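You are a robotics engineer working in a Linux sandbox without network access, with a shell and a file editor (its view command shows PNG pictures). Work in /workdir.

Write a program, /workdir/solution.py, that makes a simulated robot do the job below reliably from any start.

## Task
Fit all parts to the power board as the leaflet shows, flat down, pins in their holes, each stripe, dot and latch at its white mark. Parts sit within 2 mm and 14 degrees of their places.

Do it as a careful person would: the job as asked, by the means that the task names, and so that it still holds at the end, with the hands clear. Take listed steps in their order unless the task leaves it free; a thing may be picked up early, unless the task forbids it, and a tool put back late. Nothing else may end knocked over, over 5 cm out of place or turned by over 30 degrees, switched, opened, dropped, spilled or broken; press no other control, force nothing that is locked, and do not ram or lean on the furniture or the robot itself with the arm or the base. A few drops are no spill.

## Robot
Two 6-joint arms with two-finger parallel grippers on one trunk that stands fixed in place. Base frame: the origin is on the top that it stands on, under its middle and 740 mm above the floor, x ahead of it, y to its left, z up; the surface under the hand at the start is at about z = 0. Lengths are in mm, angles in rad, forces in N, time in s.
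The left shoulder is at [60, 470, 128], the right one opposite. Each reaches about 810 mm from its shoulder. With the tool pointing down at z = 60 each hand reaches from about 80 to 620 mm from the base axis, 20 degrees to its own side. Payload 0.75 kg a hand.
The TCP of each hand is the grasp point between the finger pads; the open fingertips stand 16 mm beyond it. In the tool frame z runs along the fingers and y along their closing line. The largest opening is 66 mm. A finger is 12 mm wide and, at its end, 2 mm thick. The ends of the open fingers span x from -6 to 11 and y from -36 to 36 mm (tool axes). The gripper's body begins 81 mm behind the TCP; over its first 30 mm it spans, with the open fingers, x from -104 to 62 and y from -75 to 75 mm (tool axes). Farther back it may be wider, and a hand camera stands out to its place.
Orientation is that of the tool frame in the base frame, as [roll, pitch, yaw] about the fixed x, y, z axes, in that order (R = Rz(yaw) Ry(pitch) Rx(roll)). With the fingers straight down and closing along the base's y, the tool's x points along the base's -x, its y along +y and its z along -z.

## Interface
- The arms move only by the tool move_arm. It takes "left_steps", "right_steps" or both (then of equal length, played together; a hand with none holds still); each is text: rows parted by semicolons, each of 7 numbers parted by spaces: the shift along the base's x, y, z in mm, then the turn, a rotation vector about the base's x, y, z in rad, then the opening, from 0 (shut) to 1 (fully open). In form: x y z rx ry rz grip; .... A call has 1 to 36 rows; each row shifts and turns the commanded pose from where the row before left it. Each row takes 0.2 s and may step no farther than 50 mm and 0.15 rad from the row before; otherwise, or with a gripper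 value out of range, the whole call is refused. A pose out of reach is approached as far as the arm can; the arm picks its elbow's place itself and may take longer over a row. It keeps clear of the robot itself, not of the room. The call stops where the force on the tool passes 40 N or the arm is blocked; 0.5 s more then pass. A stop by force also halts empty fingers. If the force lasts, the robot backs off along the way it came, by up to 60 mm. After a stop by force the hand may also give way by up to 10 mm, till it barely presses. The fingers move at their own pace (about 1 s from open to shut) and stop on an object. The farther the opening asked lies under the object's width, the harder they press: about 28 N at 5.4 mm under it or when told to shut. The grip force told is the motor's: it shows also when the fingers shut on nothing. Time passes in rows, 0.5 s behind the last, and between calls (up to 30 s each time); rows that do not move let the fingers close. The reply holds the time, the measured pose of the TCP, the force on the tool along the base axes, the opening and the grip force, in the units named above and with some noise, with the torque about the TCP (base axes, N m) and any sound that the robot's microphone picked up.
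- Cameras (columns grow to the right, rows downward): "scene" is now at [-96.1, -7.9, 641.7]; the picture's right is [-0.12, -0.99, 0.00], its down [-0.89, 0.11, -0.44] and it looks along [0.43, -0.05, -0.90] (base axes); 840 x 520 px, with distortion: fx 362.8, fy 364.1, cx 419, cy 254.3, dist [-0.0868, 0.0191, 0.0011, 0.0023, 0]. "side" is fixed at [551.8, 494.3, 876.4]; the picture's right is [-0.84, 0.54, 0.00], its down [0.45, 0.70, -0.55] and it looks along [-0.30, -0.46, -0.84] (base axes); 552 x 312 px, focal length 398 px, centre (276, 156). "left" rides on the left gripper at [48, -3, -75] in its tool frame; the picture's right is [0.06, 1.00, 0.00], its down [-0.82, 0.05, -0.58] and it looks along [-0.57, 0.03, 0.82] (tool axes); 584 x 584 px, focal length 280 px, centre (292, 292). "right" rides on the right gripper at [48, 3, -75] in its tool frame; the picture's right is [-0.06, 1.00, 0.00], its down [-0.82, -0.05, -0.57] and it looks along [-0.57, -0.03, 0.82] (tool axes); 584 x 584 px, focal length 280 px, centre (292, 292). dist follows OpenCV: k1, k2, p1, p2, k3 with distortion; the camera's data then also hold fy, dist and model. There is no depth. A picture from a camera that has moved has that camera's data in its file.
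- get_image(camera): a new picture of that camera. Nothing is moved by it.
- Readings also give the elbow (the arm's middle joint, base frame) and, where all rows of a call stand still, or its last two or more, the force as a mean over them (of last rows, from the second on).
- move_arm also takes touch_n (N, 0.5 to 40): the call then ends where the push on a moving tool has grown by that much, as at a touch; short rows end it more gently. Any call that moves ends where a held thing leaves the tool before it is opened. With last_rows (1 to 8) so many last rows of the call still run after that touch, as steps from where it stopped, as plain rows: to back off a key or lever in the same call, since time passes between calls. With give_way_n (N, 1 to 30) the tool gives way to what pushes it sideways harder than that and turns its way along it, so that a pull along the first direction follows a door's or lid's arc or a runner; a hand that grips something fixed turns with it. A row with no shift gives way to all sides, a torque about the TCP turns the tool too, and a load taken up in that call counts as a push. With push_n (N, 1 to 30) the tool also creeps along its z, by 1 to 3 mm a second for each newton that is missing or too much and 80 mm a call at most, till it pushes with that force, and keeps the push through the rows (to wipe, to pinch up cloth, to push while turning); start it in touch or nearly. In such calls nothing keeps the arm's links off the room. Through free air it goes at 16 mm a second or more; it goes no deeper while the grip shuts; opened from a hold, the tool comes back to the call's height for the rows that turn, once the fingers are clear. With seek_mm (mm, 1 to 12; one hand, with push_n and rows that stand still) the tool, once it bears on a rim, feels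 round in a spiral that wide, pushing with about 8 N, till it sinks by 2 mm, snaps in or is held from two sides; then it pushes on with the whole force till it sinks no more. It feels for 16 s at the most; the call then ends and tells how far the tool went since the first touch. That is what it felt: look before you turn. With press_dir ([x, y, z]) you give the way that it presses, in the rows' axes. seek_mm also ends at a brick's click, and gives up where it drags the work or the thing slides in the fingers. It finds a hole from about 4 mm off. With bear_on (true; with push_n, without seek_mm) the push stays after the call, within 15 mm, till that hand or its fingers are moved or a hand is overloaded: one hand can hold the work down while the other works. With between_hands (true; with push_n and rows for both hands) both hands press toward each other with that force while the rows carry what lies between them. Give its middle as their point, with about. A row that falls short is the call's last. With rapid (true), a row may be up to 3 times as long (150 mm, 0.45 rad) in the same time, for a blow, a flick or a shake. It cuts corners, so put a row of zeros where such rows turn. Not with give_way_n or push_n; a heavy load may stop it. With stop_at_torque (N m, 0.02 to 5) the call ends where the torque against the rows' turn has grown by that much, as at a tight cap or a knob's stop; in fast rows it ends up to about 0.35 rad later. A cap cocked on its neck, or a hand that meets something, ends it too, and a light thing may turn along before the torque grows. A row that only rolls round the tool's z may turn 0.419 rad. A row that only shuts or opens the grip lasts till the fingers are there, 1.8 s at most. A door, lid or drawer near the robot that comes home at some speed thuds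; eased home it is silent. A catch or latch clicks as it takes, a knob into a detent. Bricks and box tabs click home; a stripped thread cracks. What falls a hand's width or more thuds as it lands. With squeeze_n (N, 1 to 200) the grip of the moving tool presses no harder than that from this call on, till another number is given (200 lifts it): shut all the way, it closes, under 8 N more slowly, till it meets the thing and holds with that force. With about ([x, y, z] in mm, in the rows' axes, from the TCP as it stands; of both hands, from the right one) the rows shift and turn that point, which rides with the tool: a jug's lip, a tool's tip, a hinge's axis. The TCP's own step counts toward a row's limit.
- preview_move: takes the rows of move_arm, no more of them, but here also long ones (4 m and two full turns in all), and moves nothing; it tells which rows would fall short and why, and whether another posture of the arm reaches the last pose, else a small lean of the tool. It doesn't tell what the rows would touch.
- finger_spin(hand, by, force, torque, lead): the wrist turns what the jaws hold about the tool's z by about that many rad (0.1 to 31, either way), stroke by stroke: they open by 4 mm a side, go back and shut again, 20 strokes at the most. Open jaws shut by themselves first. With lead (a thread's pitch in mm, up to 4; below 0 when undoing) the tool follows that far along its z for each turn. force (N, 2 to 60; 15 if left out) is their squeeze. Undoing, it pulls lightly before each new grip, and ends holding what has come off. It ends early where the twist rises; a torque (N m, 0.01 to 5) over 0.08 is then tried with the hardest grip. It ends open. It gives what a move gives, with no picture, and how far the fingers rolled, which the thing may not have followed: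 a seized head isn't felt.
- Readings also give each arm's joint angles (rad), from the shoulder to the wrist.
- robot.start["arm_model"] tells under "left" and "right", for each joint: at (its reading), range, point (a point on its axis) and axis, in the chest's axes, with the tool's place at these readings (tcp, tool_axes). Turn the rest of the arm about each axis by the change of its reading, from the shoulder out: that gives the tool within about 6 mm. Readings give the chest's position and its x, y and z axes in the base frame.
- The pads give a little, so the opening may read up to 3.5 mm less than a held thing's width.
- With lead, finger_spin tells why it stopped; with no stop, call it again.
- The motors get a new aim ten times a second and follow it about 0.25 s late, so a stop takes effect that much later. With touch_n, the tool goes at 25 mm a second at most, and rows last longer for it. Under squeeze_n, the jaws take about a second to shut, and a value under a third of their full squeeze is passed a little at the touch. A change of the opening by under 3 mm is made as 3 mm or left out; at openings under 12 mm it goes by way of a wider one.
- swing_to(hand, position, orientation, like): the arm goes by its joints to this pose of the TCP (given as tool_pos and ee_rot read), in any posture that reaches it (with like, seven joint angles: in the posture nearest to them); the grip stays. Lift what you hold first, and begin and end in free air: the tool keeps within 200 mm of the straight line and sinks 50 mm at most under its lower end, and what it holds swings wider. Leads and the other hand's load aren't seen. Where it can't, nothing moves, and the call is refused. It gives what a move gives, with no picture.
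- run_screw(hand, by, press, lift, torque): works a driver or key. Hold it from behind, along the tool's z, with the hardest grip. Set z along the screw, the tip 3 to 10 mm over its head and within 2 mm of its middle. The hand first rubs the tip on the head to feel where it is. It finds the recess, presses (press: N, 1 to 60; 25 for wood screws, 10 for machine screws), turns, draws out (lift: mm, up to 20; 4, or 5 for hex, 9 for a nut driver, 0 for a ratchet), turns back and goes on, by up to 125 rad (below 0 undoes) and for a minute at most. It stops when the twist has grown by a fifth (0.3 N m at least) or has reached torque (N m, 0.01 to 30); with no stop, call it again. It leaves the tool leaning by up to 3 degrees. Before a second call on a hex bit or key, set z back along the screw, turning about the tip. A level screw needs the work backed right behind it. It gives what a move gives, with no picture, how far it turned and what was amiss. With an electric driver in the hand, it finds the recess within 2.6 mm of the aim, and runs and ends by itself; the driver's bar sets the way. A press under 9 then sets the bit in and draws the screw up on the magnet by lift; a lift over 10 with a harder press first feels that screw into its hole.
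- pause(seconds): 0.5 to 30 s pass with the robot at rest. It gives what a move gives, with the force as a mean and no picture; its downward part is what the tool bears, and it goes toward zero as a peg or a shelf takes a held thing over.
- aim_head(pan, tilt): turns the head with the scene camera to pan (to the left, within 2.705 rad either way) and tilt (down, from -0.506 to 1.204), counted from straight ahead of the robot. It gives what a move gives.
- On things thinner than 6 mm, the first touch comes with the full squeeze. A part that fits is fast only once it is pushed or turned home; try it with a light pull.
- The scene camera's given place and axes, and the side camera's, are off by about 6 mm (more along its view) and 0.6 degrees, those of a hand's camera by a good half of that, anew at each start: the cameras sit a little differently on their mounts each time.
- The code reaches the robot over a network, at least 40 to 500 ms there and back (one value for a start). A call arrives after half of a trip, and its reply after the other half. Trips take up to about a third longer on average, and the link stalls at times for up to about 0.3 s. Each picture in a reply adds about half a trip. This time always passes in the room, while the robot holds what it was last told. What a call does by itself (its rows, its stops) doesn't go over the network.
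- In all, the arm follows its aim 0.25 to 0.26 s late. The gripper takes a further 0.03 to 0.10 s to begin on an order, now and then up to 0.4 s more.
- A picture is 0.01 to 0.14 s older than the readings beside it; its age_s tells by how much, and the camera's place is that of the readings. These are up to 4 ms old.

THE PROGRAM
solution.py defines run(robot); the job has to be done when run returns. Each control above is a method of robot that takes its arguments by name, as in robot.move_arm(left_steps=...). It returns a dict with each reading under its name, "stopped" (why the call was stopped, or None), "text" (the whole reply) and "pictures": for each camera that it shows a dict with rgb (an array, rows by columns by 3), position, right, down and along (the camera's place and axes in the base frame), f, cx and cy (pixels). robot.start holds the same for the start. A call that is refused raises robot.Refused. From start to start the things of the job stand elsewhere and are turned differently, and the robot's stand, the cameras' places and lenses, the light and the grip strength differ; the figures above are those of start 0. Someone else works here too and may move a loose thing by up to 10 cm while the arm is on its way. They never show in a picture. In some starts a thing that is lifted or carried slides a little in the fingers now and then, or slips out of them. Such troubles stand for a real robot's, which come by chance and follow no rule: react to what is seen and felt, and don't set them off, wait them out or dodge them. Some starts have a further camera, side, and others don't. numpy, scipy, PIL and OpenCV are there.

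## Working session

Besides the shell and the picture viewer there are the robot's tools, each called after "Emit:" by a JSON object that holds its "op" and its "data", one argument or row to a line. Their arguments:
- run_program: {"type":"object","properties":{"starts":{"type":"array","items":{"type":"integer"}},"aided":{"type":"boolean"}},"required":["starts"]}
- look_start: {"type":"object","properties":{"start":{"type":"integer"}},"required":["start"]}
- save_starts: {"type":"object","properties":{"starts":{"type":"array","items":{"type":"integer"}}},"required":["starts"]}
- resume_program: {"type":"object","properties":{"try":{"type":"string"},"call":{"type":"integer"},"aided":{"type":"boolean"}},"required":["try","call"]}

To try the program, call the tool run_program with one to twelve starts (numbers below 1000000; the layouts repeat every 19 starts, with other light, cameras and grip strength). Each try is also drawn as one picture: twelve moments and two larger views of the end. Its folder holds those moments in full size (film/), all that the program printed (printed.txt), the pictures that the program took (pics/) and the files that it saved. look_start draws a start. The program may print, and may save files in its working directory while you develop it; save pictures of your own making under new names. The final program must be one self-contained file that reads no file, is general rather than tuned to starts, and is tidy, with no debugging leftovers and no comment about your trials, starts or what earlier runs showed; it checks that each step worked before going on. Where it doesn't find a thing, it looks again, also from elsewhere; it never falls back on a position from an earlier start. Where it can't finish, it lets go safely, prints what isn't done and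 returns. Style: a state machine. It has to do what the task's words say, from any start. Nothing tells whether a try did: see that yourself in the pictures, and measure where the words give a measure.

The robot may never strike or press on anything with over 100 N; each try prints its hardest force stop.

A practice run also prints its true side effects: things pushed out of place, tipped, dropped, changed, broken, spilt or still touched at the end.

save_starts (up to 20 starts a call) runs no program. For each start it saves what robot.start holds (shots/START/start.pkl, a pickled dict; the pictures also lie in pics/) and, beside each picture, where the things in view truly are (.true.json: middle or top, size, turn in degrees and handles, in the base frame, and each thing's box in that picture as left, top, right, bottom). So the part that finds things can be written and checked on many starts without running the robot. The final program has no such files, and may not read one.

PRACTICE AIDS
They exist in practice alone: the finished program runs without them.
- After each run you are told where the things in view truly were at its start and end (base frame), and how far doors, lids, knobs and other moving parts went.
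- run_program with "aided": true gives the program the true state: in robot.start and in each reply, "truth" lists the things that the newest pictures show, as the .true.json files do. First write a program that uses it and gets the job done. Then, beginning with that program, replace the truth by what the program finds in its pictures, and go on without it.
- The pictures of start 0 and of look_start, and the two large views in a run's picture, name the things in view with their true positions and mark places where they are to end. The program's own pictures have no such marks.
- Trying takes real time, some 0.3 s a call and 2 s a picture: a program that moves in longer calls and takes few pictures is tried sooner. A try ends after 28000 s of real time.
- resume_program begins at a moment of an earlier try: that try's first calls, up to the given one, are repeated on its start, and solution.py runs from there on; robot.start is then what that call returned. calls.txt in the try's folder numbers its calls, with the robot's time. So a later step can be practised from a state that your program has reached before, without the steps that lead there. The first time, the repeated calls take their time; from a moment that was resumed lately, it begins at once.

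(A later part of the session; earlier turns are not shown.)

```bash
cd /workdir; cat src/30_parts.py; cat src/45_room.py
```

```text
# ---------------------------------------------------------------- the parts' shapes

PIN_LENGTH = 4.0


@dataclass
class Solid:
    """A convex solid between two rings of corners, with the colours of its sides and ends."""
    low: np.ndarray
    high: np.ndarray
    sides: list
    ends: tuple
    smooth: bool = False

    def faces(self):
        """Corners, outward normal and colour of each side, then of the two ends."""
        middle = (self.low + self.high).mean(0) / 2
        rings = [np.array([self.low[k - 1], self.low[k], self.high[k], self.high[k - 1]])
                 for k in range(len(self.low))] + [self.low, self.high]
        for ring, colour in zip(rings, [*self.sides, *self.ends]):
            normal = unit(np.cross(ring[1] - ring[0], ring[2] - ring[1]))
            yield ring, normal * np.sign(normal @ (ring[0] - middle)), colour


def prism(outline, low, high, colour, axis=2, ends=None, smooth=False):
    rings = [np.insert(np.array(outline, float), axis, level, axis=1) for level in (low, high)]
    sides = [colour] * len(outline) if isinstance(colour, str) else colour
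    return Solid(*rings, sides, ends or (sides[0], sides[0]), smooth)


def box(x0, x1, y0, y1, z0, z1, colour):
    return prism(corners_of(x0, y0, x1, y1), z0, z1, colour)


def drum(centre, radius, low, high, colour, axis=2, ends=None, count=24):
    angles = (np.arange(count) + 0.5) * 2 * np.pi / count
    outline = np.add(centre, radius * (1 + 3 / count ** 2) * np.c_[np.cos(angles), np.sin(angles)])
    return prism(outline, low, high, colour, axis, ends, smooth=True)


class Blocker:
    """Tells where rays meet a set of solids."""

    def __init__(self, solids):
        faces = [list(solid.faces()) for solid in solids]
        self.normals = np.array([n for group in faces for _, n, _ in group], np.float32)
        self.levels = np.array([n @ ring[0] for group in faces for ring, n, _ in group], np.float32)
        self.firsts = np.cumsum([0] + [len(group) for group in faces[:-1]])

    def entries(self, origins, directions):
        """How far along each ray it enters a solid first; infinite where it meets none."""
        room = self.levels - origins.astype(np.float32) @ self.normals.T
        rate = directions.astype(np.float32) @ self.normals.T + np.float32(1e-9)
        reach = room / rate
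        enter = np.maximum.reduceat(np.where(rate < 0, reach, 0), self.firsts, axis=1).clip(0)
        leave = np.minimum.reduceat(np.where(rate > 0, reach, np.inf), self.firsts, axis=1)
        return np.where(enter < leave, enter, np.inf).min(1)

    def inside(self, points, skin=0.0):
        """For each point and solid, whether the point lies in the solid."""
        return np.maximum.reduceat(points @ self.normals.T - self.levels, self.firsts, axis=1) < skin


def spread_directions(count):
    k = np.arange(count) + 0.5
    z, angle = 1 - 2 * k / count, k * 2.399963
    return np.c_[np.sqrt(1 - z * z) * np.cos(angle), np.sqrt(1 - z * z) * np.sin(angle), z]


def even_pick(weights, count):
    total = np.cumsum(weights)
    return np.searchsorted(total, (np.arange(count) * 0.618034 + 0.3) % 1 * total[-1])


class Shape:
    """A kind of part, with its pins down from z = 0, as samples of its faces, edges and pins."""
    DIRECTIONS = spread_directions(150)

    def __init__(self, kind, solids, half, is_round=False, two_way=False, mark=(0, 0, 0, 0),
                 sides=(EX, -EX, EY, -EY), poor=1.7):
        self.kind, self.round, self.two_way, self.mark = kind, is_round, two_way, mark
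        self.sides, self.poor = sides, poor  # that it lies well on; the quality under which a fit is doubted
        self.low, self.high = np.array(half[0], float), np.array(half[1], float)
        self.middle, self.size = (self.low + self.high) / 2, self.high - self.low
        self.radius = norm(self.size) / 2 + 1
        self.blank = is_round and two_way  # nothing but its pins tells its turn about its axis
        self.stands = np.ptp(PINS[kind], axis=0).min() >= 10  # on its own pins
        self.blocker = Blocker(solids)
        self.pins = np.array([(x, y, z) for x, y in PINS[kind] for z in (-1.0, -1.8, -2.6, -3.2)])
        tips = [(x, y, -PIN_LENGTH) for x, y in PINS[kind]]
        self.hull = np.vstack([ring for solid in solids for ring in (solid.low, solid.high)] + [tips])
        self.hull = self.hull[ConvexHull(self.hull).vertices]
        self.bulk = Blocker(solids + [box(x - 0.6, x + 0.6, y - 0.6, y + 0.6, -PIN_LENGTH, 0, 'metal')
                                      for x, y in PINS[kind]])
        self.sample_faces(solids, max(1.0, self.radius / 16))
        self.sample_edges(solids, max(1.0, self.radius / 16))
        self.few = even_pick(self.areas, 200)
        self.sketches = [np.array(column) for column in zip(*map(self.sketch, self.DIRECTIONS))]

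    def sample_faces(self, solids, pitch):
        samples = []
        for ring, normal, colour in (face for solid in solids for face in solid.faces()):
            u = unit(ring[1] - ring[0])
            axes = np.array([u, np.cross(normal, u)])
            flat = ((ring - ring[0]) @ axes.T).astype(np.float32)
            low, span = flat.min(0), np.ptp(flat, axis=0)
            if span.min() < 0.3:
                continue
            counts = np.maximum(1, np.round(span / pitch)).astype(int)
            for cell in np.ndindex(*counts):
                at = low + (np.array(cell) + 0.5) * span / counts
                if len(ring) == 4 or cv2.pointPolygonTest(flat, tuple(at), False) > 0:
                    samples.append((ring[0] + at @ axes, normal, np.prod(span / counts), colour))
        dots, normals, areas, colours = (np.array(column) for column in zip(*samples))
        free = ~self.blocker.inside(dots + 0.05 * normals).any(1)
        self.dots, self.normals, self.areas = dots[free], normals[free], areas[free]
        self.areas *= np.where(colours[free] == 'white', self.stress(self.dots), 1)
        self.colours, self.paint = np.unique(colours[free], return_inverse=True)

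    def sample_edges(self, solids, pitch):
        samples = []
        for number, solid in enumerate(solids):
            faces, count = list(solid.faces()), len(solid.low)
            thin = norm(solid.high[0] - solid.low[0]) < 0.3
            for k in range(count):
                lines = [(solid.high[k - 1], solid.high[k], faces[k], faces[-1], False)]
                if not thin:
                    after = faces[(k + 1) % count]
                    lines += [(solid.low[k - 1], solid.low[k], faces[k], faces[-2], False),
                              (solid.low[k], solid.high[k], faces[k], after,
                               solid.smooth and faces[k][2] == after[2])]
                for a, b, one, other, soft in lines:
                    steps = max(1, round(norm(b - a) / pitch))
                    samples += [(a + (b - a) * (t + 0.5) / steps, (b - a) / steps, one[1], other[1], soft,
                                 one[2] != other[2] or thin, number) for t in range(steps)]
        *columns, owner = (np.array(column) for column in zip(*samples))
        colours = np.array([solid.sides[0] for solid in solids])
        met = self.blocker.inside(columns[0], 0.02) & (owner[:, None] != np.arange(len(solids)))
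        seam = (met & (colours[owner, None] == colours)).any(1) & ~columns[5]
        self.edges, self.along, self.one, self.other, self.soft, self.painted = (c[~seam] for c in columns)

    def stress(self, points):
        """A weight that favours the small mark which tells the part's way round."""
        return 1 + 2.0 * (np.linalg.norm(points - self.mark[:3], axis=1) < self.mark[3])

    def seen(self, points, normals, eye):
        """How squarely each point faces the eye; 0 where it is hidden."""
        toward = eye - points
        toward /= np.linalg.norm(toward, axis=1, keepdims=True)
        facing = (toward * normals).sum(1).clip(0)
        front = facing > 0
        facing[front] *= np.isinf(self.blocker.entries(points[front] + 0.15 * normals[front], toward[front]))
        return facing

    def lines(self, eye):
        """The edge and pin samples that show from the eye: places, directions, weights, which are pins."""
        toward = eye - self.edges
        toward /= np.linalg.norm(toward, axis=1, keepdims=True)
        a, b = (toward * self.one).sum(1) > 0, (toward * self.other).sum(1) > 0
        index = np.flatnonzero((a != b) | (a & ~self.soft))
        lifted = self.edges + 0.12 * (a[:, None] * self.one + b[:, None] * self.other) + 0.2 * toward
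        index = index[np.isinf(self.blocker.entries(lifted[index], toward[index]))]
        pins = self.pins[np.isinf(self.blocker.entries(self.pins, eye - self.pins))]
        weight = np.r_[(np.where((a != b) | self.painted, 1, 0.4) * self.stress(self.edges))[index],
                       np.full(len(pins), 3.0)]
        return (np.vstack([self.edges[index], pins]), np.vstack([self.along[index], np.tile(EZ, (len(pins), 1))]),
                weight, np.arange(len(weight)) >= len(index))

    def sketch(self, direction):
        """A few samples that stand for the part's look from a direction."""
        normals, eye = self.normals[self.few], 1e4 * direction
        free = (self.seen(self.dots[self.few], normals, eye) > 0) | (normals @ direction <= 0)
        points, along, weight, _ = self.lines(eye)
        weight = weight * np.linalg.norm(np.cross(along, direction), axis=1)
        some = even_pick(weight, 80)
        return (free, points[some].T.astype(np.float32), along[some].T.astype(np.float32),
                weight.sum() / len(some))

    def look_alikes(self):
        """Turns about its middle that leave its outline much the same."""
        if self.round:
            turns = [rx(flip) @ rz(spin) for flip in (0, np.pi) for spin in np.arange(12) * np.pi / 6]
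        else:
            turns = [R for R in np.round(Rotation.create_group('O').as_matrix())
                     if np.abs(np.abs(R) @ self.size / self.size - 1).max() < 0.45]
        return [pose(R, self.middle - R @ self.middle) for R in turns]


def connector(kind, length, colour):
    x = length / 2
    solids = [box(0.05 - x, x - 0.05, -4.95, 4.95, 0.5, 13.9, colour), box(-2.9, 2.9, 4.95, 7, 7.3, 13.5, colour),
              box(1.25 - x, x - 1.25, -3.75, 3.75, 13.9, 14, 'dark ' + colour)]
    return Shape(kind, solids, ((-x, -5, 0), (x, 5, 14)), mark=(0, 7, 10.4, 3.6), sides=[-EY], poor=2.5)


def capacitor(kind, radius, height, colour, stripe):
    sleeve = [stripe if abs(k - 12) <= 2 else colour for k in range(24)]
    body = drum((0, 0), radius - 0.2, 0.6, height - 0.6, sleeve, ends=('black', colour))
    rim = body.high[9:15, :2]
    solids = [body, drum((0, 0), 0.72 * radius, height - 0.15, height, 'metal'),
              prism([*rim, 0.74 * rim[-1], 0.74 * rim[0]], height - 0.6, height - 0.5, stripe)]
    return Shape(kind, solids, ((-radius, -radius, 0), (radius, radius, height)), is_round=True)


def transformer(kind, size, colour):
    x, y, z = size[0] / 2, size[1] / 2, size[2]
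    half = [(0.65 * x, 4.8), (0.65 * x, z - 1.8), (0.65 * x - 1.4, z - 0.4)]
    dot = (-0.33 * x, -0.445 * y)
    solids = [box(-0.84 * x, 0.84 * x, 0.1 - y, y - 0.1, 0, 3.2, 'black'),
              prism(half + [(-a, b) for a, b in half[::-1]], 2.6 - y, y - 2.6, colour, axis=1),
              box(0.1 - x, x - 0.1, -0.41 * y, 0.41 * y, 3.2, 0.83 * z, 'ferrite'),
              box(-x, x, -0.29 * y, 0.29 * y, 3.2, 0.83 * z + 0.1, colour),
              drum(dot, 1.95, z - 0.3, z - 0.2, 'white', count=10)]
    solids += [box(-0.84 * x, 0.84 * x, level - 0.85, level + 0.85, 3.2, 0.67 * z, 'black')
               for level in (0.95 - y, y - 0.95)]
    return Shape(kind, solids, ((-x, -y, 0), (x, y, z)), mark=(*dot, z, 2.3), sides=[EY, -EY], poor=2.2)


@functools.cache
def shapes():
    choke = [box(-10.9, 10.9, -8.4, 8.4, 0, 3.4, 'black'), box(-10.9, 10.9, -1.9, 1.9, 19.4, 21.6, 'ferrite')]
    choke += [box(x - 0.55, x + 0.55, -8.2, 8.2, 3.4, 20, 'black') for x in (-8.5, 0, 8.5)]
    choke += [box(x - 0.9, x + 0.9, -1.9, 1.9, 3.4, 19.4, 'ferrite') for x in (-10, 10)]
    choke += [drum((0, 12), 7.35, x, x + 7.4, 'copper', axis=0, count=12) for x in (-7.95, 0.55)]
    sink = [box(-17, 17, -3.5, -0.2, 0, 32.3, 'aluminium'), box(-7.7, 7.7, -8.3, -3.5, 3.3, 24, 'black'),
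            drum((0, 19), 2.8, -8.3, -9.6, 'metal', axis=1, count=10)]
    sink += [box(x - 0.8, x + 0.8, -0.2, 8.6, 0, 32.3, 'aluminium') for x in np.linspace(-16.2, 16.2, 7)]
    relay = [box(-9.3, 9.3, -7.8, 7.8, 0.2, 15.8, 'blue'), box(-9.1, -5.8, -6.3, 6.3, 15.8, 15.9, 'white')]
    kinds = [
        connector('mains connector', 16, 'cream'),
        connector('output connector', 26, 'green'),
        connector('backlight connector', 20, 'red'),
        Shape('drum choke', [drum((0, 0), 6.1, 0.3, 16, 'black')], ((-6.5, -6.5, 0), (6.5, 6.5, 16)),
              is_round=True, two_way=True, poor=1.2),
        Shape('relay', relay, ((-9.5, -8, 0), (9.5, 8, 16)), poor=2.0),
        Shape('line choke', choke, ((-11, -8.5, 0), (11, 8.5, 22)), two_way=True, sides=[EY, -EY], poor=2.4),
        Shape('film capacitor', [box(-12.9, 12.9, -5.4, 5.4, 0.2, 19.9, 'yellow')],
              ((-13, -5.5, 0), (13, 5.5, 20)), two_way=True, sides=[EY, -EY]),
        transformer('large transformer', (32, 30, 26), 'amber'),
        transformer('small transformer', (20, 20, 18), 'teal'),
        capacitor('small capacitor', 6.5, 22, 'leaf', 'gold'),
        capacitor('bulk capacitor', 12.5, 35.5, 'brown', 'grey'),
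        Shape('heat sink', sink, ((-17, -3.5, 0), (17, 8.5, 32.3)), sides=[EY], poor=1.1),
    ]
    return {shape.kind: shape for shape in kinds}


# ---------------------------------------------------------------- what is in the way

MAT_Z, FOAM_Z = 8.0, 14.0
MAT_HALF, FOAM_HALF, FOAM_X, FOAM_Y = (150.0, 320.0), (119.0, 81.0), -5.0, 235.0
LEAFLET = pose(ry(math.radians(30)), (168.5, 0, 0))  # on the station, with its x into the sheet
AMPLE = 15.0  # a clearance that is as good as any


@dataclass
class Block:
    """A box or, if round, a drum about its z axis."""
    pose: np.ndarray
    half: np.ndarray
    round: bool = False

    def __post_init__(self):
        self.half = np.array(self.half, float)
        self.span = abs(self.pose[:3, :3]) @ self.half

    def distance(self, points):
        """How far the points are outside; negative inside."""
        local = abs((points - self.pose[:3, 3]) @ self.pose[:3, :3])
        if self.round:
            local[..., 0], local[..., 1] = np.hypot(local[..., 0], local[..., 1]), 0
        local -= self.half
        return lengths(local.clip(0)) + local.max(-1).clip(None, 0)


def slab(frame, half, top, at=(0, 0), is_round=False):
    """A block that reaches from far under the table up to top."""
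    return Block(pose(rz(yaw_of(frame)), (*carry(frame, (*at, 0))[:2], top - 1000)), (*half, 1000), is_round)


def clearance(blocks, points, radii=0.0):
    """The least gap between the blocks and each set of balls, up to AMPLE."""
    flat = points.reshape(-1, 3)
    radii = np.broadcast_to(radii, points.shape[:-1]).ravel()
    low, high = (np.ascontiguousarray(flat.T + sign * (radii + AMPLE)) for sign in (-1, 1))
    gaps = np.full(len(flat), AMPLE)
    for block in blocks:
        near = np.flatnonzero(low[2] < block.pose[2, 3] + block.span[2])
        for axis in (0, 1):
            middle, span = block.pose[axis, 3], block.span[axis]
            near = near[(low[axis, near] < middle + span) & (high[axis, near] > middle - span)]
        if len(near):
            gaps[near] = np.minimum(gaps[near], block.distance(flat[near]) - radii[near])
    return gaps.reshape(points.shape[:-1]).min(-1)


@functools.cache
def hand_balls():
    """Balls that cover the shut hand and its margin: places, radii and how each moves as it opens."""
    balls = []
    for sign, back in itertools.product((-1, 1), (0, 3, 7, 11, 16, 22, 29, 37, 46, 56, 66, 76, 87)):
        half = min(5.5 + 0.33 * back, 25)
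        balls += [(FINGER_X + x, sign * y, FINGER_TIP - back, 0.05 * back, sign / 2)
                  for x in np.linspace(-half, half, 3 if back < 10 else 4) for y in (0.07 * back, 2 + 0.28 * back)]
    rail = [*zip(*grid((-25, -8, 10, 27), np.linspace(-76, 76, 11), [-71])),
            *zip(*grid((-25, 27), np.linspace(-76, 76, 7), [-105]))]
    camera = zip(*grid((38, 60), (-10, 10), (-70, -95)))
    housing = [(x, y, z) for x, z in ((-45, -100), (-62, -97), (-75, -91), (-87, -86), (-97, -102), (-106, -117),
                                      (-85, -130)) for y in (-23, -8, 8, 23)]
    balls += [(*point, 4, 0) for point in (*rail, *camera, *housing)]
    balls += [(0, 0, z, 42, 0) for z in (-130, -165, -200, -235)]
    balls = np.array(balls, float)
    return balls[:, :3], balls[:, 3], balls[:, 4:] * EY


@dataclass(eq=False)
class Part:
    shape: Shape
    pose: np.ndarray
    quality: float = 0.0  # of the fit that gave its pose
    named: bool = False  # whether a close look has borne out its kind
    read: bool = False  # whether its way round was read from above
    spun: bool = True  # whether its turn about its own axis is known
    place: Place = None  # once it is fitted

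    @property
    def middle(self):
        return carry(self.pose, self.shape.middle)

    @property
    def block(self):
        if self.quality < 2 and not self.named:
            return Block(pose(p=self.middle), (self.shape.radius, self.shape.radius, self.shape.radius), True)
        low, high = self.shape.hull.min(0), self.shape.hull.max(0)
        return Block(self.pose @ pose(p=(low + high) / 2), (high - low) / 2, self.shape.round)


class Room:
    """The work station, the board and the parts, as far as they are known."""

    def __init__(self, station, board):
        self.station, self.board, self.parts, self.slits = station, board, [], []
        self.bench = station  # where the station's mat lay at first, among the things that are fixed
        self.failures = []  # the tool's poses at which a step went wrong

    def shift_board(self, board):
        self.board = board
        for part in self.parts:
            if part.place:
                part.pose = board @ part.place.pose

    def shift_station(self, station):
        """The mat takes along what lies on it."""
        slide = station @ inv(self.station)
        for part in self.parts:
            if self.floor_at(part.middle) > 0:
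                part.pose = slide @ part.pose
        self.station, self.board = station, slide @ self.board

    def hidden(self, part, ups):
        """How much the other parts hide this one from each of these directions, from 0 to about 1."""
        others = [other.block for other in self.parts if other is not part]
        return (1 - clearance(others, part.middle + ups[:, None] * np.arange(10, 65, 6)[:, None]) / 8).clip(0) ** 2

    def floors(self):
        """The table, the mat, the two foams and the board in its holder."""
        return [slab(pose(), (2000, 2000), 0), slab(self.station, MAT_HALF, MAT_Z),
                *(slab(self.station, FOAM_HALF, FOAM_Z, (FOAM_X, y)) for y in (-FOAM_Y, FOAM_Y)),
                slab(self.board, BOARD_HALF + 14, BOARD_Z)]

    def floor_at(self, points):
        below = np.asarray(points) * [1, 1, 0] - 20 * EZ
        return np.max([(floor.pose[2, 3] + floor.half[2]) * (floor.distance(below) < 0)
                       for floor in self.floors()], axis=0)

    def floor_round(self, point):
        """The lowest floor that a part near this point may rest on."""
        return float(self.floor_at(point + 8 * rz(np.arange(8) * np.pi / 4)[:, :, 0]).min())

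    def fixtures(self):
        """The leaflets, the wall, the rag, the board's clamps, the camera's pole and the arms' feet."""
        return [Block(self.bench @ LEAFLET @ pose(p=(200, 0, 0)), (200, 2000, 2000)),
                slab(self.bench, (2000, 200), 900, (0, -765)),
                slab(self.bench, (150, 120), 45, (0, 510)),
                *(slab(self.board, (7, 7), BOARD_Z + 5, at) for at in corners_of(*-BOARD_HALF, *BOARD_HALF)),
                Block(pose(), (42, 42, 2000), True), slab(pose(), (56, 56), 25, is_round=True),
                *(slab(pose(p=shoulder(side)), (110, 110), 170, is_round=True) for side in SIDES.values())]

    def blocks(self, *without):
        return self.floors() + self.fixtures() + [part.block for part in self.parts if part not in without]
```

```bash
cd /workdir/dev; export PYTHONPATH=.:$PYTHONPATH; cat ../tmp/h2.py; python3 rv.py 025_start41 fit 298 306 309 316 319 321
```

```text
from rv import *
run=sys.argv[1]; R,V=loadrun(run); ims=[]
for n in map(int,sys.argv[2:]):
    r=[r for r in R if r[0]=='fit' and r[1]<=n][-1]; kind,T,k=r[3]; v=V[r[1]]; st=state_at(R,n)[4]
    end=st['step']['end']; c=v.project(end[:3,3]*.5+T[:3,3]*.5); half=int(26*v.f/((end[:3,3]-v.pose[:3,3])@v.pose[:3,2])); S=340/(2*half)
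    M=np.array([[-S,0,170+S*c[0]],[0,-S,170+S*c[1]]]); im=cv2.warpAffine(v.rgb[:,:,::-1],M,(340,340),flags=cv2.INTER_CUBIC)
    im=(255*(im/255.)**.7).astype(np.uint8); px=lambda P:(v.project(P)@M[:,:2].T+M[:,2])
    for P,h in st['slits']:
        for p in px(carry(P,np.array([[-h[0]+1.2,0,0],[0,0,0],[h[0]-1.2,0,0]]))): 
            if abs(p).max()<1e4: cv2.circle(im,tuple(p.astype(int)),2,(0,255,0),-1)
    for p in px(carry(T,np.c_[PINS[kind],-4*np.ones(len(PINS[kind]))])): cv2.circle(im,tuple(p.astype(int)),2,(255,255,0),-1)
    cv2.putText(im,str(v.n),(3,14),0,.5,(0,255,255)); ims.append(im)
mont(ims,'/workdir/tmp/a.png',4,False)
```

View /workdir/tmp/a.png

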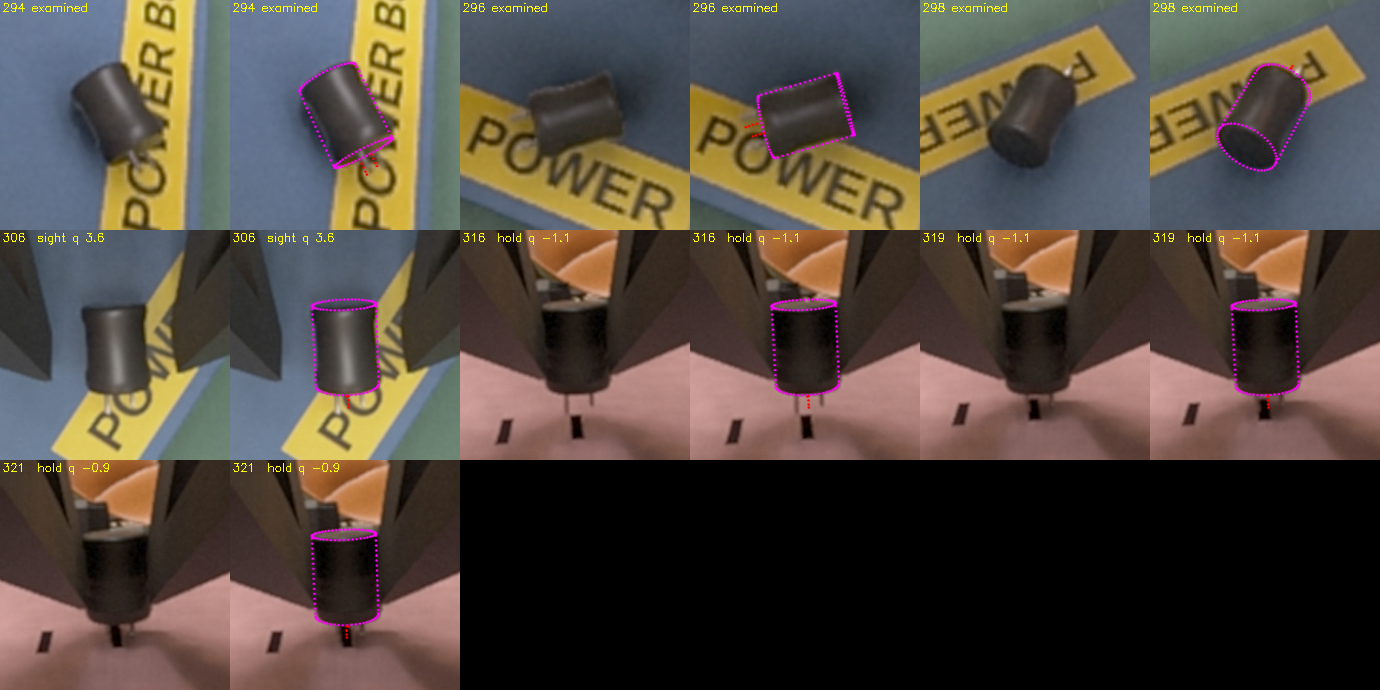

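```bash
cd /workdir; cat src/40_vision.py; sed -n '/^ALIKE/,$p' src/55_survey.py | sed -n '/^def identify/,/^class\|^def [a-z_]*(/p' | head -40; grep -n -A22 "def spun_to_pins" tmp/src_022/*.py | cut -d- -f3- | cut -c1-200
```

```text
# ---------------------------------------------------------------- finding a part's pose

FINGER_X, FINGER_TIP = 2.5, 16.0
EDGE_WORTH = 5.0  # of a millimetre of edge, against a square millimetre of colour


def finger(sign, opening, length=72.0):
    """The wedge of a finger in the tool frame."""
    rings = []
    for back in (0.0, length):
        half, inner, outer = 5.5 + 0.33 * back, opening / 2 + 0.07 * back, opening / 2 + 2 + 0.28 * back
        rings.append(np.array([(x, sign * y, FINGER_TIP - back) for x, y in
                               corners_of(FINGER_X - half, inner, FINGER_X + half, outer)]))
    return Solid(*rings, ['black'] * 4, ('black', 'black'))


def finger_mask(view, margin):
    """The pixels that the view's own hand may cover."""
    mask = np.zeros(view.rgb.shape[:2], np.uint8)
    if view.tool is not None:
        for sign in (-1, 1):
            wedge = finger(sign, view.opening)
            root = wedge.high * [0.9, 1, 1] + [0, 0, -10]
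            for corners in ((wedge.low, wedge.high), (wedge.high, root)):
                pixels = view.project(carry(view.tool, np.vstack(corners))).clip(-3000, 3000)
                cv2.fillConvexPoly(mask, cv2.convexHull(pixels.round().astype(np.int32)), 1)
        mask[int(0.93 * len(mask)):] = 1
    return cv2.dilate(mask, np.ones((2 * margin + 1,) * 2, np.uint8)) > 0


def head_on(facing):
    """A face's weight; at a flat angle it mirrors its surroundings and tells little."""
    return facing * (2 * facing).clip(0, 1)


class Patch:
    """The piece of a view round a part, and the odds of each of the part's colours in it."""

    def __init__(self, view, shape, centre, slack, floor=-10.0, held=False):
        self.view, self.shape, self.eye, self.floor = view, shape, view.pose[:3, 3], floor
        self.scale = view.f / ((centre - self.eye) @ view.pose[:3, 2])
        middle, inner = view.project(centre), (shape.radius + slack) * self.scale
        half = int(inner + 12 * self.scale)
        self.corner = np.round(middle).astype(int) - half
        pixels = (self.corner + np.mgrid[:2 * half + 1, :2 * half + 1][::-1].transpose(1, 2, 0)).astype(np.float32)
        rgb = cv2.remap(view.rgb, pixels, None, cv2.INTER_NEAREST, borderMode=cv2.BORDER_REPLICATE) * view.gain
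        covered = cv2.remap(finger_mask(view, 3).astype(np.uint8), pixels, None, cv2.INTER_NEAREST) > 0
        self.valid = (view.holds(pixels) & (~covered | held)).astype(np.float32)
        self.fingers = Blocker([finger(s, view.opening + 0.5) for s in (-1, 1)]) if held else None
        self.image = cv2.GaussianBlur(np.sqrt(rgb + 10).astype(np.float32), (0, 0), 0.6)
        rgb = cv2.GaussianBlur(rgb.astype(np.float32), (0, 0), 0.5)
        around = rgb[(np.linalg.norm(pixels - middle, axis=2) > inner) & (self.valid > 0)]
        other = (0.5 * tone_shares(around) + 0.3 * tone_shares(around[:, None] * [[0.8], [0.62], [0.45]])
                 + 0.2 * backdrop() + 4e-6)
        bins = tone_bins(rgb)
        self.odds = np.array([np.log((likelihood(colour)[bins] + 2e-6) / other[bins]).clip(-3, 3)
                              for colour in shape.colours], np.float32)
        self.any = self.odds.max(0) * self.valid
        self.odds = (0.7 * self.odds + 0.3 * self.any) * self.valid

    def pixels(self, points):
        return self.view.project(points) - self.corner

    def read(self, image, pixels):
        return cv2.remap(image, np.atleast_3d(pixels).astype(np.float32), None, cv2.INTER_LINEAR)

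    def clear(self, points):
        """Which points are in the picture and not behind the fingers that hold the part."""
        clear = self.read(self.valid, self.pixels(points)[None])[0] > 0.99
        if self.fingers:
            local, eye = carry(inv(self.view.tool), points), carry(inv(self.view.tool), self.eye)
            clear &= np.isinf(self.fingers.entries(local + 0.01 * (eye - local), eye - local))
        return clear

    def strokes(self):
        """How near each pixel is to an edge, for eight directions of the edge."""
        dx, dy = (cv2.Sobel(self.image, -1, k, 1 - k, ksize=1) for k in (1, 0))
        angles = np.arange(8) * np.pi / 8
        maps = np.array([np.linalg.norm(math.cos(a) * dy - math.sin(a) * dx, axis=2) for a in angles])
        maps = (maps - 0.7 * np.roll(maps, 4, 0)).clip(0, 1)
        kernel = np.ones((3, 3), np.uint8)
        return np.array([cv2.GaussianBlur(cv2.dilate(m, kernel), (0, 0), 0.5 * self.scale) - 0.3
                         for m in maps]) * self.valid

    def rough_scores(self, turns, middles):
        """How well the part's colours and edges fit, for many poses at once."""
        shape, camera = self.shape, self.view.pose
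        toward = np.einsum('nji,nj->ni', turns, self.eye - middles)
        toward /= np.linalg.norm(toward, axis=1, keepdims=True)
        free, edges, along, share = (s[np.argmax(toward @ shape.DIRECTIONS.T, axis=1)] for s in shape.sketches)
        R = (camera[:3, :3].T @ turns).astype(np.float32)
        origin = ((middles - turns @ shape.middle - self.eye) @ camera[:3, :3])[:, :, None].astype(np.float32)

        def cells(local):
            return (np.clip(local[:, k] / local[:, 2] * self.view.f + float(self.view.centre[k] - self.corner[k] + 0.5),
                            0, len(self.valid) - 1).astype(np.int32) for k in (0, 1))

        x, y = cells(R @ shape.dots[shape.few].T.astype(np.float32) + origin)
        shown = free * head_on(toward @ shape.normals[shape.few].T) * (shape.areas.sum() / len(shape.few))
        colours = (self.odds[shape.paint[shape.few], y, x] * shown).sum(1)
        local, along = R @ edges + origin, R @ along
        x, y = cells(local)
        along = along[:, :2] * local[:, 2:] - local[:, :2] * along[:, 2:]
        way = (np.arctan2(along[:, 1], along[:, 0]) * (8 / np.pi) + 16.5).astype(np.int32) % 8
        return colours + EDGE_WORTH * share * self.strokes[way, y, x].sum(1)

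    def features(self, T, reach):
        """The edges and pins that show at the pose T, and how strong such a line is across each."""
        points, along, weight, is_pin = self.shape.lines(carry(inv(T), self.eye))
        points = carry(T, points)
        pixels = self.pixels(points)
        along = self.pixels(points + along @ T[:3, :3].T) - pixels
        length = np.linalg.norm(along, axis=1) + 1e-6
        across = along[:, ::-1] * [1, -1] / length[:, None]
        weight = weight * np.maximum(length / self.scale, 0.5 * is_pin) * self.clear(points)
        weight[is_pin & (points[:, 2] < self.floor + 0.5)] = 0
        beside = max(2, round(2.4 * self.scale))
        steps = 0.5 * np.arange(-reach - beside, reach + beside + 1)
        profile = self.read(self.image, pixels[:, None] + steps[:, None] * across[:, None])
        count = 2 * reach + 1

        def shifted(by):
            return profile[:, beside + by:beside + by + count]

        edge = np.linalg.norm(shifted(2) - shifted(-2), axis=2)
        ridge = np.sqrt(((shifted(0) - shifted(beside)) * (shifted(0) - shifted(-beside))).sum(2).clip(0))
        return points, across, weight, is_pin, np.where(is_pin[:, None], ridge, edge)

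    def score(self, T):
        """How well colours, edges and pins fit at the pose T, and the area (mm2) that shows."""
        shape = self.shape
        dots = carry(T, shape.dots)
        shown = head_on(shape.seen(shape.dots, shape.normals, carry(inv(T), self.eye)))
        shown *= shape.areas * self.clear(dots)
        pixels = self.pixels(dots)[None]
        odds = np.array([self.read(odds, pixels)[0] for odds in self.odds])[shape.paint, np.arange(len(dots))]
        _, _, weight, is_pin, strength = self.features(T, 1)
        lines = np.minimum(strength.max(1) / np.where(is_pin, 1.2, 1.0), 1) - 0.4
        return shown @ odds + EDGE_WORTH * weight @ (lines * np.where(is_pin, 1.5, 1)), shown.sum()


def snap(patches, T, doubt=(5, 5, 5, 0.5, 0.5, 0.5), axes=np.eye(3), reaches=(2.0, 1.2, 0.8, 0.6)):
    """Pulls the pose T onto the edges and pins in the patches; the doubt is along and about these axes."""
    shape, x = patches[0].shape, np.zeros(6)
    start, back = T @ pose(p=shape.middle), pose(p=-shape.middle)
    spread = np.kron(np.eye(2), T[:3, :3].T @ axes) * doubt
    stiff = inv(spread @ spread.T + np.diag([0, 0, 0, 0, 0, 0.02 * shape.round]))
    for reach in reaches:
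        A, b, w = [], [], []
        for patch in patches:
            steps = max(3, round(2 * reach * patch.scale))
            points, across, weight, _, strength = patch.features(T, steps)
            offsets = np.arange(-steps, steps + 1)
            peaks = (strength[:, 1:-1] >= strength[:, :-2]) & (strength[:, 1:-1] > strength[:, 2:])
            merit = peaks * np.sqrt(strength[:, 1:-1]) * np.exp(-0.7 * (offsets[1:-1] / steps) ** 2)
            best, rows = merit.argmax(1) + 1, np.arange(len(points))
            before, top, after = (strength[rows, best + k] for k in (-1, 0, 1))
            found = offsets[best] + 0.5 * (before - after) / np.minimum(before - 2 * top + after, -1e-6)
            here, pixels = start @ small(x), patch.pixels(points)
            shifts = [np.broadcast_to(axis, points.shape) for axis in here[:3, :3].T]
            shifts += [np.cross(axis, points - here[:3, 3]) for axis in here[:3, :3].T]
            A.append(np.array([((patch.pixels(points + 1e-3 * s) - pixels) * across).sum(1) for s in shifts]).T
                     * 1e3 / patch.scale)
            b.append(0.5 * found.clip(-steps, steps) / patch.scale)
            w.append(weight * peaks.any(1) * np.minimum(top, 1.5) ** 2)
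        A, b, w = np.vstack(A), np.concatenate(b), np.concatenate(w)
        step = np.zeros(6)
        for width in (1.0, 0.6, 0.35, 0.25):
            trust = w / (1 + ((A @ step - b) / (width * reach)) ** 2) ** 2
            step = np.linalg.solve(A.T * trust @ A + stiff, A.T * trust @ b - stiff @ x)
        x += step
        T = start @ small(x) @ back
    return T


@dataclass
class Fit:
    pose: np.ndarray
    score: float
    quality: float  # the score for each mm2 that shows
    lead: float = 0.0  # over the best pose that is turned otherwise


def judge(patches, T):
    shape, floor = patches[0].shape, patches[0].floor
    score, area = np.sum([patch.score(T) for patch in patches], axis=0)
    score -= 0.3 * area * max(0, floor + shape.size.min() / 2 - 3 - carry(T, shape.middle)[2])
    return Fit(T, score, score / max(area, 30))


def follow(views, shape, T, doubt, axes=np.eye(3), floor=-10.0, held=False):
    """The fit of a part that is still close to the pose T."""
    patches = [Patch(view, shape, carry(T, shape.middle), 4, floor, held) for view in views]
    return judge(patches, snap(patches, T, doubt, axes))


class Glimpse:
    """How a held part looked in one view of the hand's camera."""

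    def __init__(self, view, corners):
        mask = np.zeros(view.rgb.shape[:2], np.uint8)
        cv2.fillConvexPoly(mask, cv2.convexHull(view.project(corners).round().astype(np.int32)), 1)
        self.mask = (cv2.dilate(mask, np.ones((7, 1), np.uint8)) > 0) & ~finger_mask(view, 2)
        self.edges = self.level_edges(view)[self.mask]

    @staticmethod
    def level_edges(view):
        image = cv2.GaussianBlur(np.sqrt(view.rgb.astype(np.float32) + 10), (0, 0), 0.8)
        return lengths(cv2.Sobel(image, -1, 0, 1, ksize=1)).clip(0, 1)

    def matches(self, view):
        """Whether a later view shows the part unmoved in the fingers."""
        if len(self.edges) < 50:
            return False
        edges = self.level_edges(view)
        likeness = [np.corrcoef(self.edges, np.roll(edges, rows, 0)[self.mask])[0, 1] for rows in range(-12, 13)]
        return max(likeness) > 0.35 and abs(np.argmax(likeness) - 12) < 2


def climb(patches, turns, middles, rounds, rng, tries=16):
    """Lets each of these poses wander to where the colours fit better."""
    rows = np.arange(len(turns))
    for shift, angle in rounds:
        spins = rng.normal(0, angle, (len(rows), tries, 3))
        shifts = rng.normal(0, shift, (len(rows), tries, 3))
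        spins[:, :tries // 4 + 1], shifts[:, -tries // 4:], shifts[:, 0] = 0, 0, 0
        new_turns = Rotation.from_rotvec(spins.reshape(-1, 3)).as_matrix() @ np.repeat(turns, tries, 0)
        new_middles = (middles[:, None] + shifts).reshape(-1, 3)
        scores = sum(p.rough_scores(new_turns, new_middles) for p in patches)
        best = rows * tries + scores.reshape(-1, tries).argmax(1)
        turns, middles, scores = new_turns[best], new_middles[best], scores[best]
    order = np.argsort(-scores)
    return turns[order], middles[order]


def turned_by(shape, A, B, spin=True):
    """The angle between two poses of a part, leaving out what makes no difference to it."""
    if shape.round and not spin:
        return math.acos(np.clip(A[:3, 2] @ B[:3, 2], -1, 1))
    return min(norm(turn_vector(A[:3, :3].T @ B[:3, :3] @ rz(a))) for a in (0, np.pi)[:1 + shape.two_way])


def middle_in(patches, centre, slack):
    """The point near centre round which the part's colours gather in all patches."""
    steps = np.arange(-slack, slack + 0.1, 1.5)
    points = centre + np.transpose(grid(steps, steps, np.arange(-6, 6.1, 1.5)))
    votes = sum(p.read(cv2.GaussianBlur(p.any.clip(-1), (0, 0), 0.35 * p.shape.radius * p.scale),
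                       p.pixels(points).reshape(len(steps), -1, 2)) for p in patches)
    return points[votes.argmax()]


def distinct(shape, turns, middles, keep):
    """The first of these poses that differ, as many as keep."""
    poses = []
    for R, middle in zip(turns, middles):
        T = pose(R, middle - R @ shape.middle)
        if len(poses) < keep and all(turned_by(shape, T, other) > 0.35 or
                                     norm(middle - carry(other, shape.middle)) > 3.5 for other in poses):
            poses.append(T)
    return np.array(poses)


@functools.cache
def trial_turns(count):
    """Turns at random, and many with a face about level, as things come to rest."""
    rng = np.random.default_rng(0)
    level = Rotation.from_euler('z', rng.uniform(0, 7, (count, 1))) * Rotation.create_group('O')[np.arange(count) % 24]
    return np.r_[level.as_matrix(), Rotation.random(count, rng).as_matrix()]


def locate(views, shape, centre, slack, floor, rng, guesses=(), held=False):
    """The pose of a part that lies within slack of centre, turned in any way."""
    centre = middle_in([Patch(view, shape, centre, slack, held=held) for view in views], centre, slack)
    patches = [Patch(view, shape, centre, 4, floor, held) for view in views]
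    size = max(1.0, shape.radius / 15)

    def split(poses):
        return poses[:, :3, :3], poses[:, :3, :3] @ shape.middle + poses[:, :3, 3]

    turns = trial_turns(int(800 * size ** 3))
    middles = centre + rng.normal(0, 4 * size - 3.3, (len(turns), 3))
    order = np.argsort(-sum(p.rough_scores(turns, middles) for p in patches))[:int(70 * size ** 2)]
    found = climb(patches, turns[order], middles[order], [(1.5 * size, 0.15), (1.5, 0.12), (1, 0.1)], rng)
    starts, fits = distinct(shape, *found, 14), []
    guessed = [judge(patches, snap(patches, T)) for T in guesses]
    for _ in range(4):
        found = climb(patches, *split(starts), [(1.2 * size, 0.12), (size, 0.08), (0.7, 0.06), (0.4, 0.04)], rng)
        news = [judge(patches, snap(patches, T)) for T in distinct(shape, *found, 4)]
        better = not fits or max(fit.score for fit in news) > 1.01 * fits[0].score
        fits, guessed = sorted(fits + news + guessed, key=lambda fit: -fit.score), []
        if not better:
            break
        starts = np.array([fits[0].pose @ alike for alike in shape.look_alikes] * 2)
    fits += [judge(patches, fits[0].pose @ alike) for alike in shape.look_alikes]
    best = judge(patches, snap(patches, max(fits, key=lambda fit: fit.score).pose))
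    rivals = [fit.score for fit in fits if turned_by(shape, fit.pose, best.pose, spin=False) > 0.6]
    best.lead = (best.score - max(rivals, default=0)) / len(views)
    return best
def identify(views, shape, centre, slack, floor, rng, guesses=(), rivals=True):
    """The part that lies near centre: of this kind, unless one that looks alike fits better."""
    best = locate(views, shape, centre, slack, floor, rng, guesses)
    if rivals and shape.kind in ALIKE and best.quality > 1:
        for rival in [shapes()[kind] for kind in ALIKE if kind != shape.kind]:
            fit = locate(views, rival, carry(best.pose, shape.middle), 3, floor, rng)
            if fit.score > best.score:
                shape, best = rival, fit
    return Part(shape, best.pose, best.quality)


def views_of(views, point, radius, count=4):
tmp/src_022/40_vision.py:198:def spun_to_pins(view, shape, T):
    """The pose T of a held part, turned about the part's axis to where its pins show, if they do."""
    patch, angles = Patch(view, shape, carry(T, shape.middle), 4, held=True), np.arange(-6, 6) * np.pi / 12
    scores = [patch.score(T @ pose(rz(angle)))[0] + 6 * math.cos(2 * angle) for angle in angles]
    note('  spin', np.array(scores) - max(scores)) #D
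    return T @ pose(rz(angles[np.argmax(scores)]))


def climb(patches, turns, middles, rounds, rng, tries=16):
    """Lets each of these poses wander to where the colours fit better."""
    rows = np.arange(len(turns))
    for shift, angle in rounds:
        spins = rng.normal(0, angle, (len(rows), tries, 3))
        shifts = rng.normal(0, shift, (len(rows), tries, 3))
        spins[:, :tries // 4 + 1], shifts[:, -tries // 4:], shifts[:, 0] = 0, 0, 0
        new_turns = Rotation.from_rotvec(spins.reshape(-1, 3)).as_matrix() @ np.repeat(turns, tries, 0)
        new_middles = (middles[:, None] + shifts).reshape(-1, 3)
        scores = sum(p.rough_scores(new_turns, new_middles) for p in patches)
        best = rows * tries + scores.reshape(-1, tries).argmax(1)
        turns, middles, scores = new_turns[best], new_middles[best], scores[best]
    order = np.argsort(-scores)
    return turns[order], middles[order]
```

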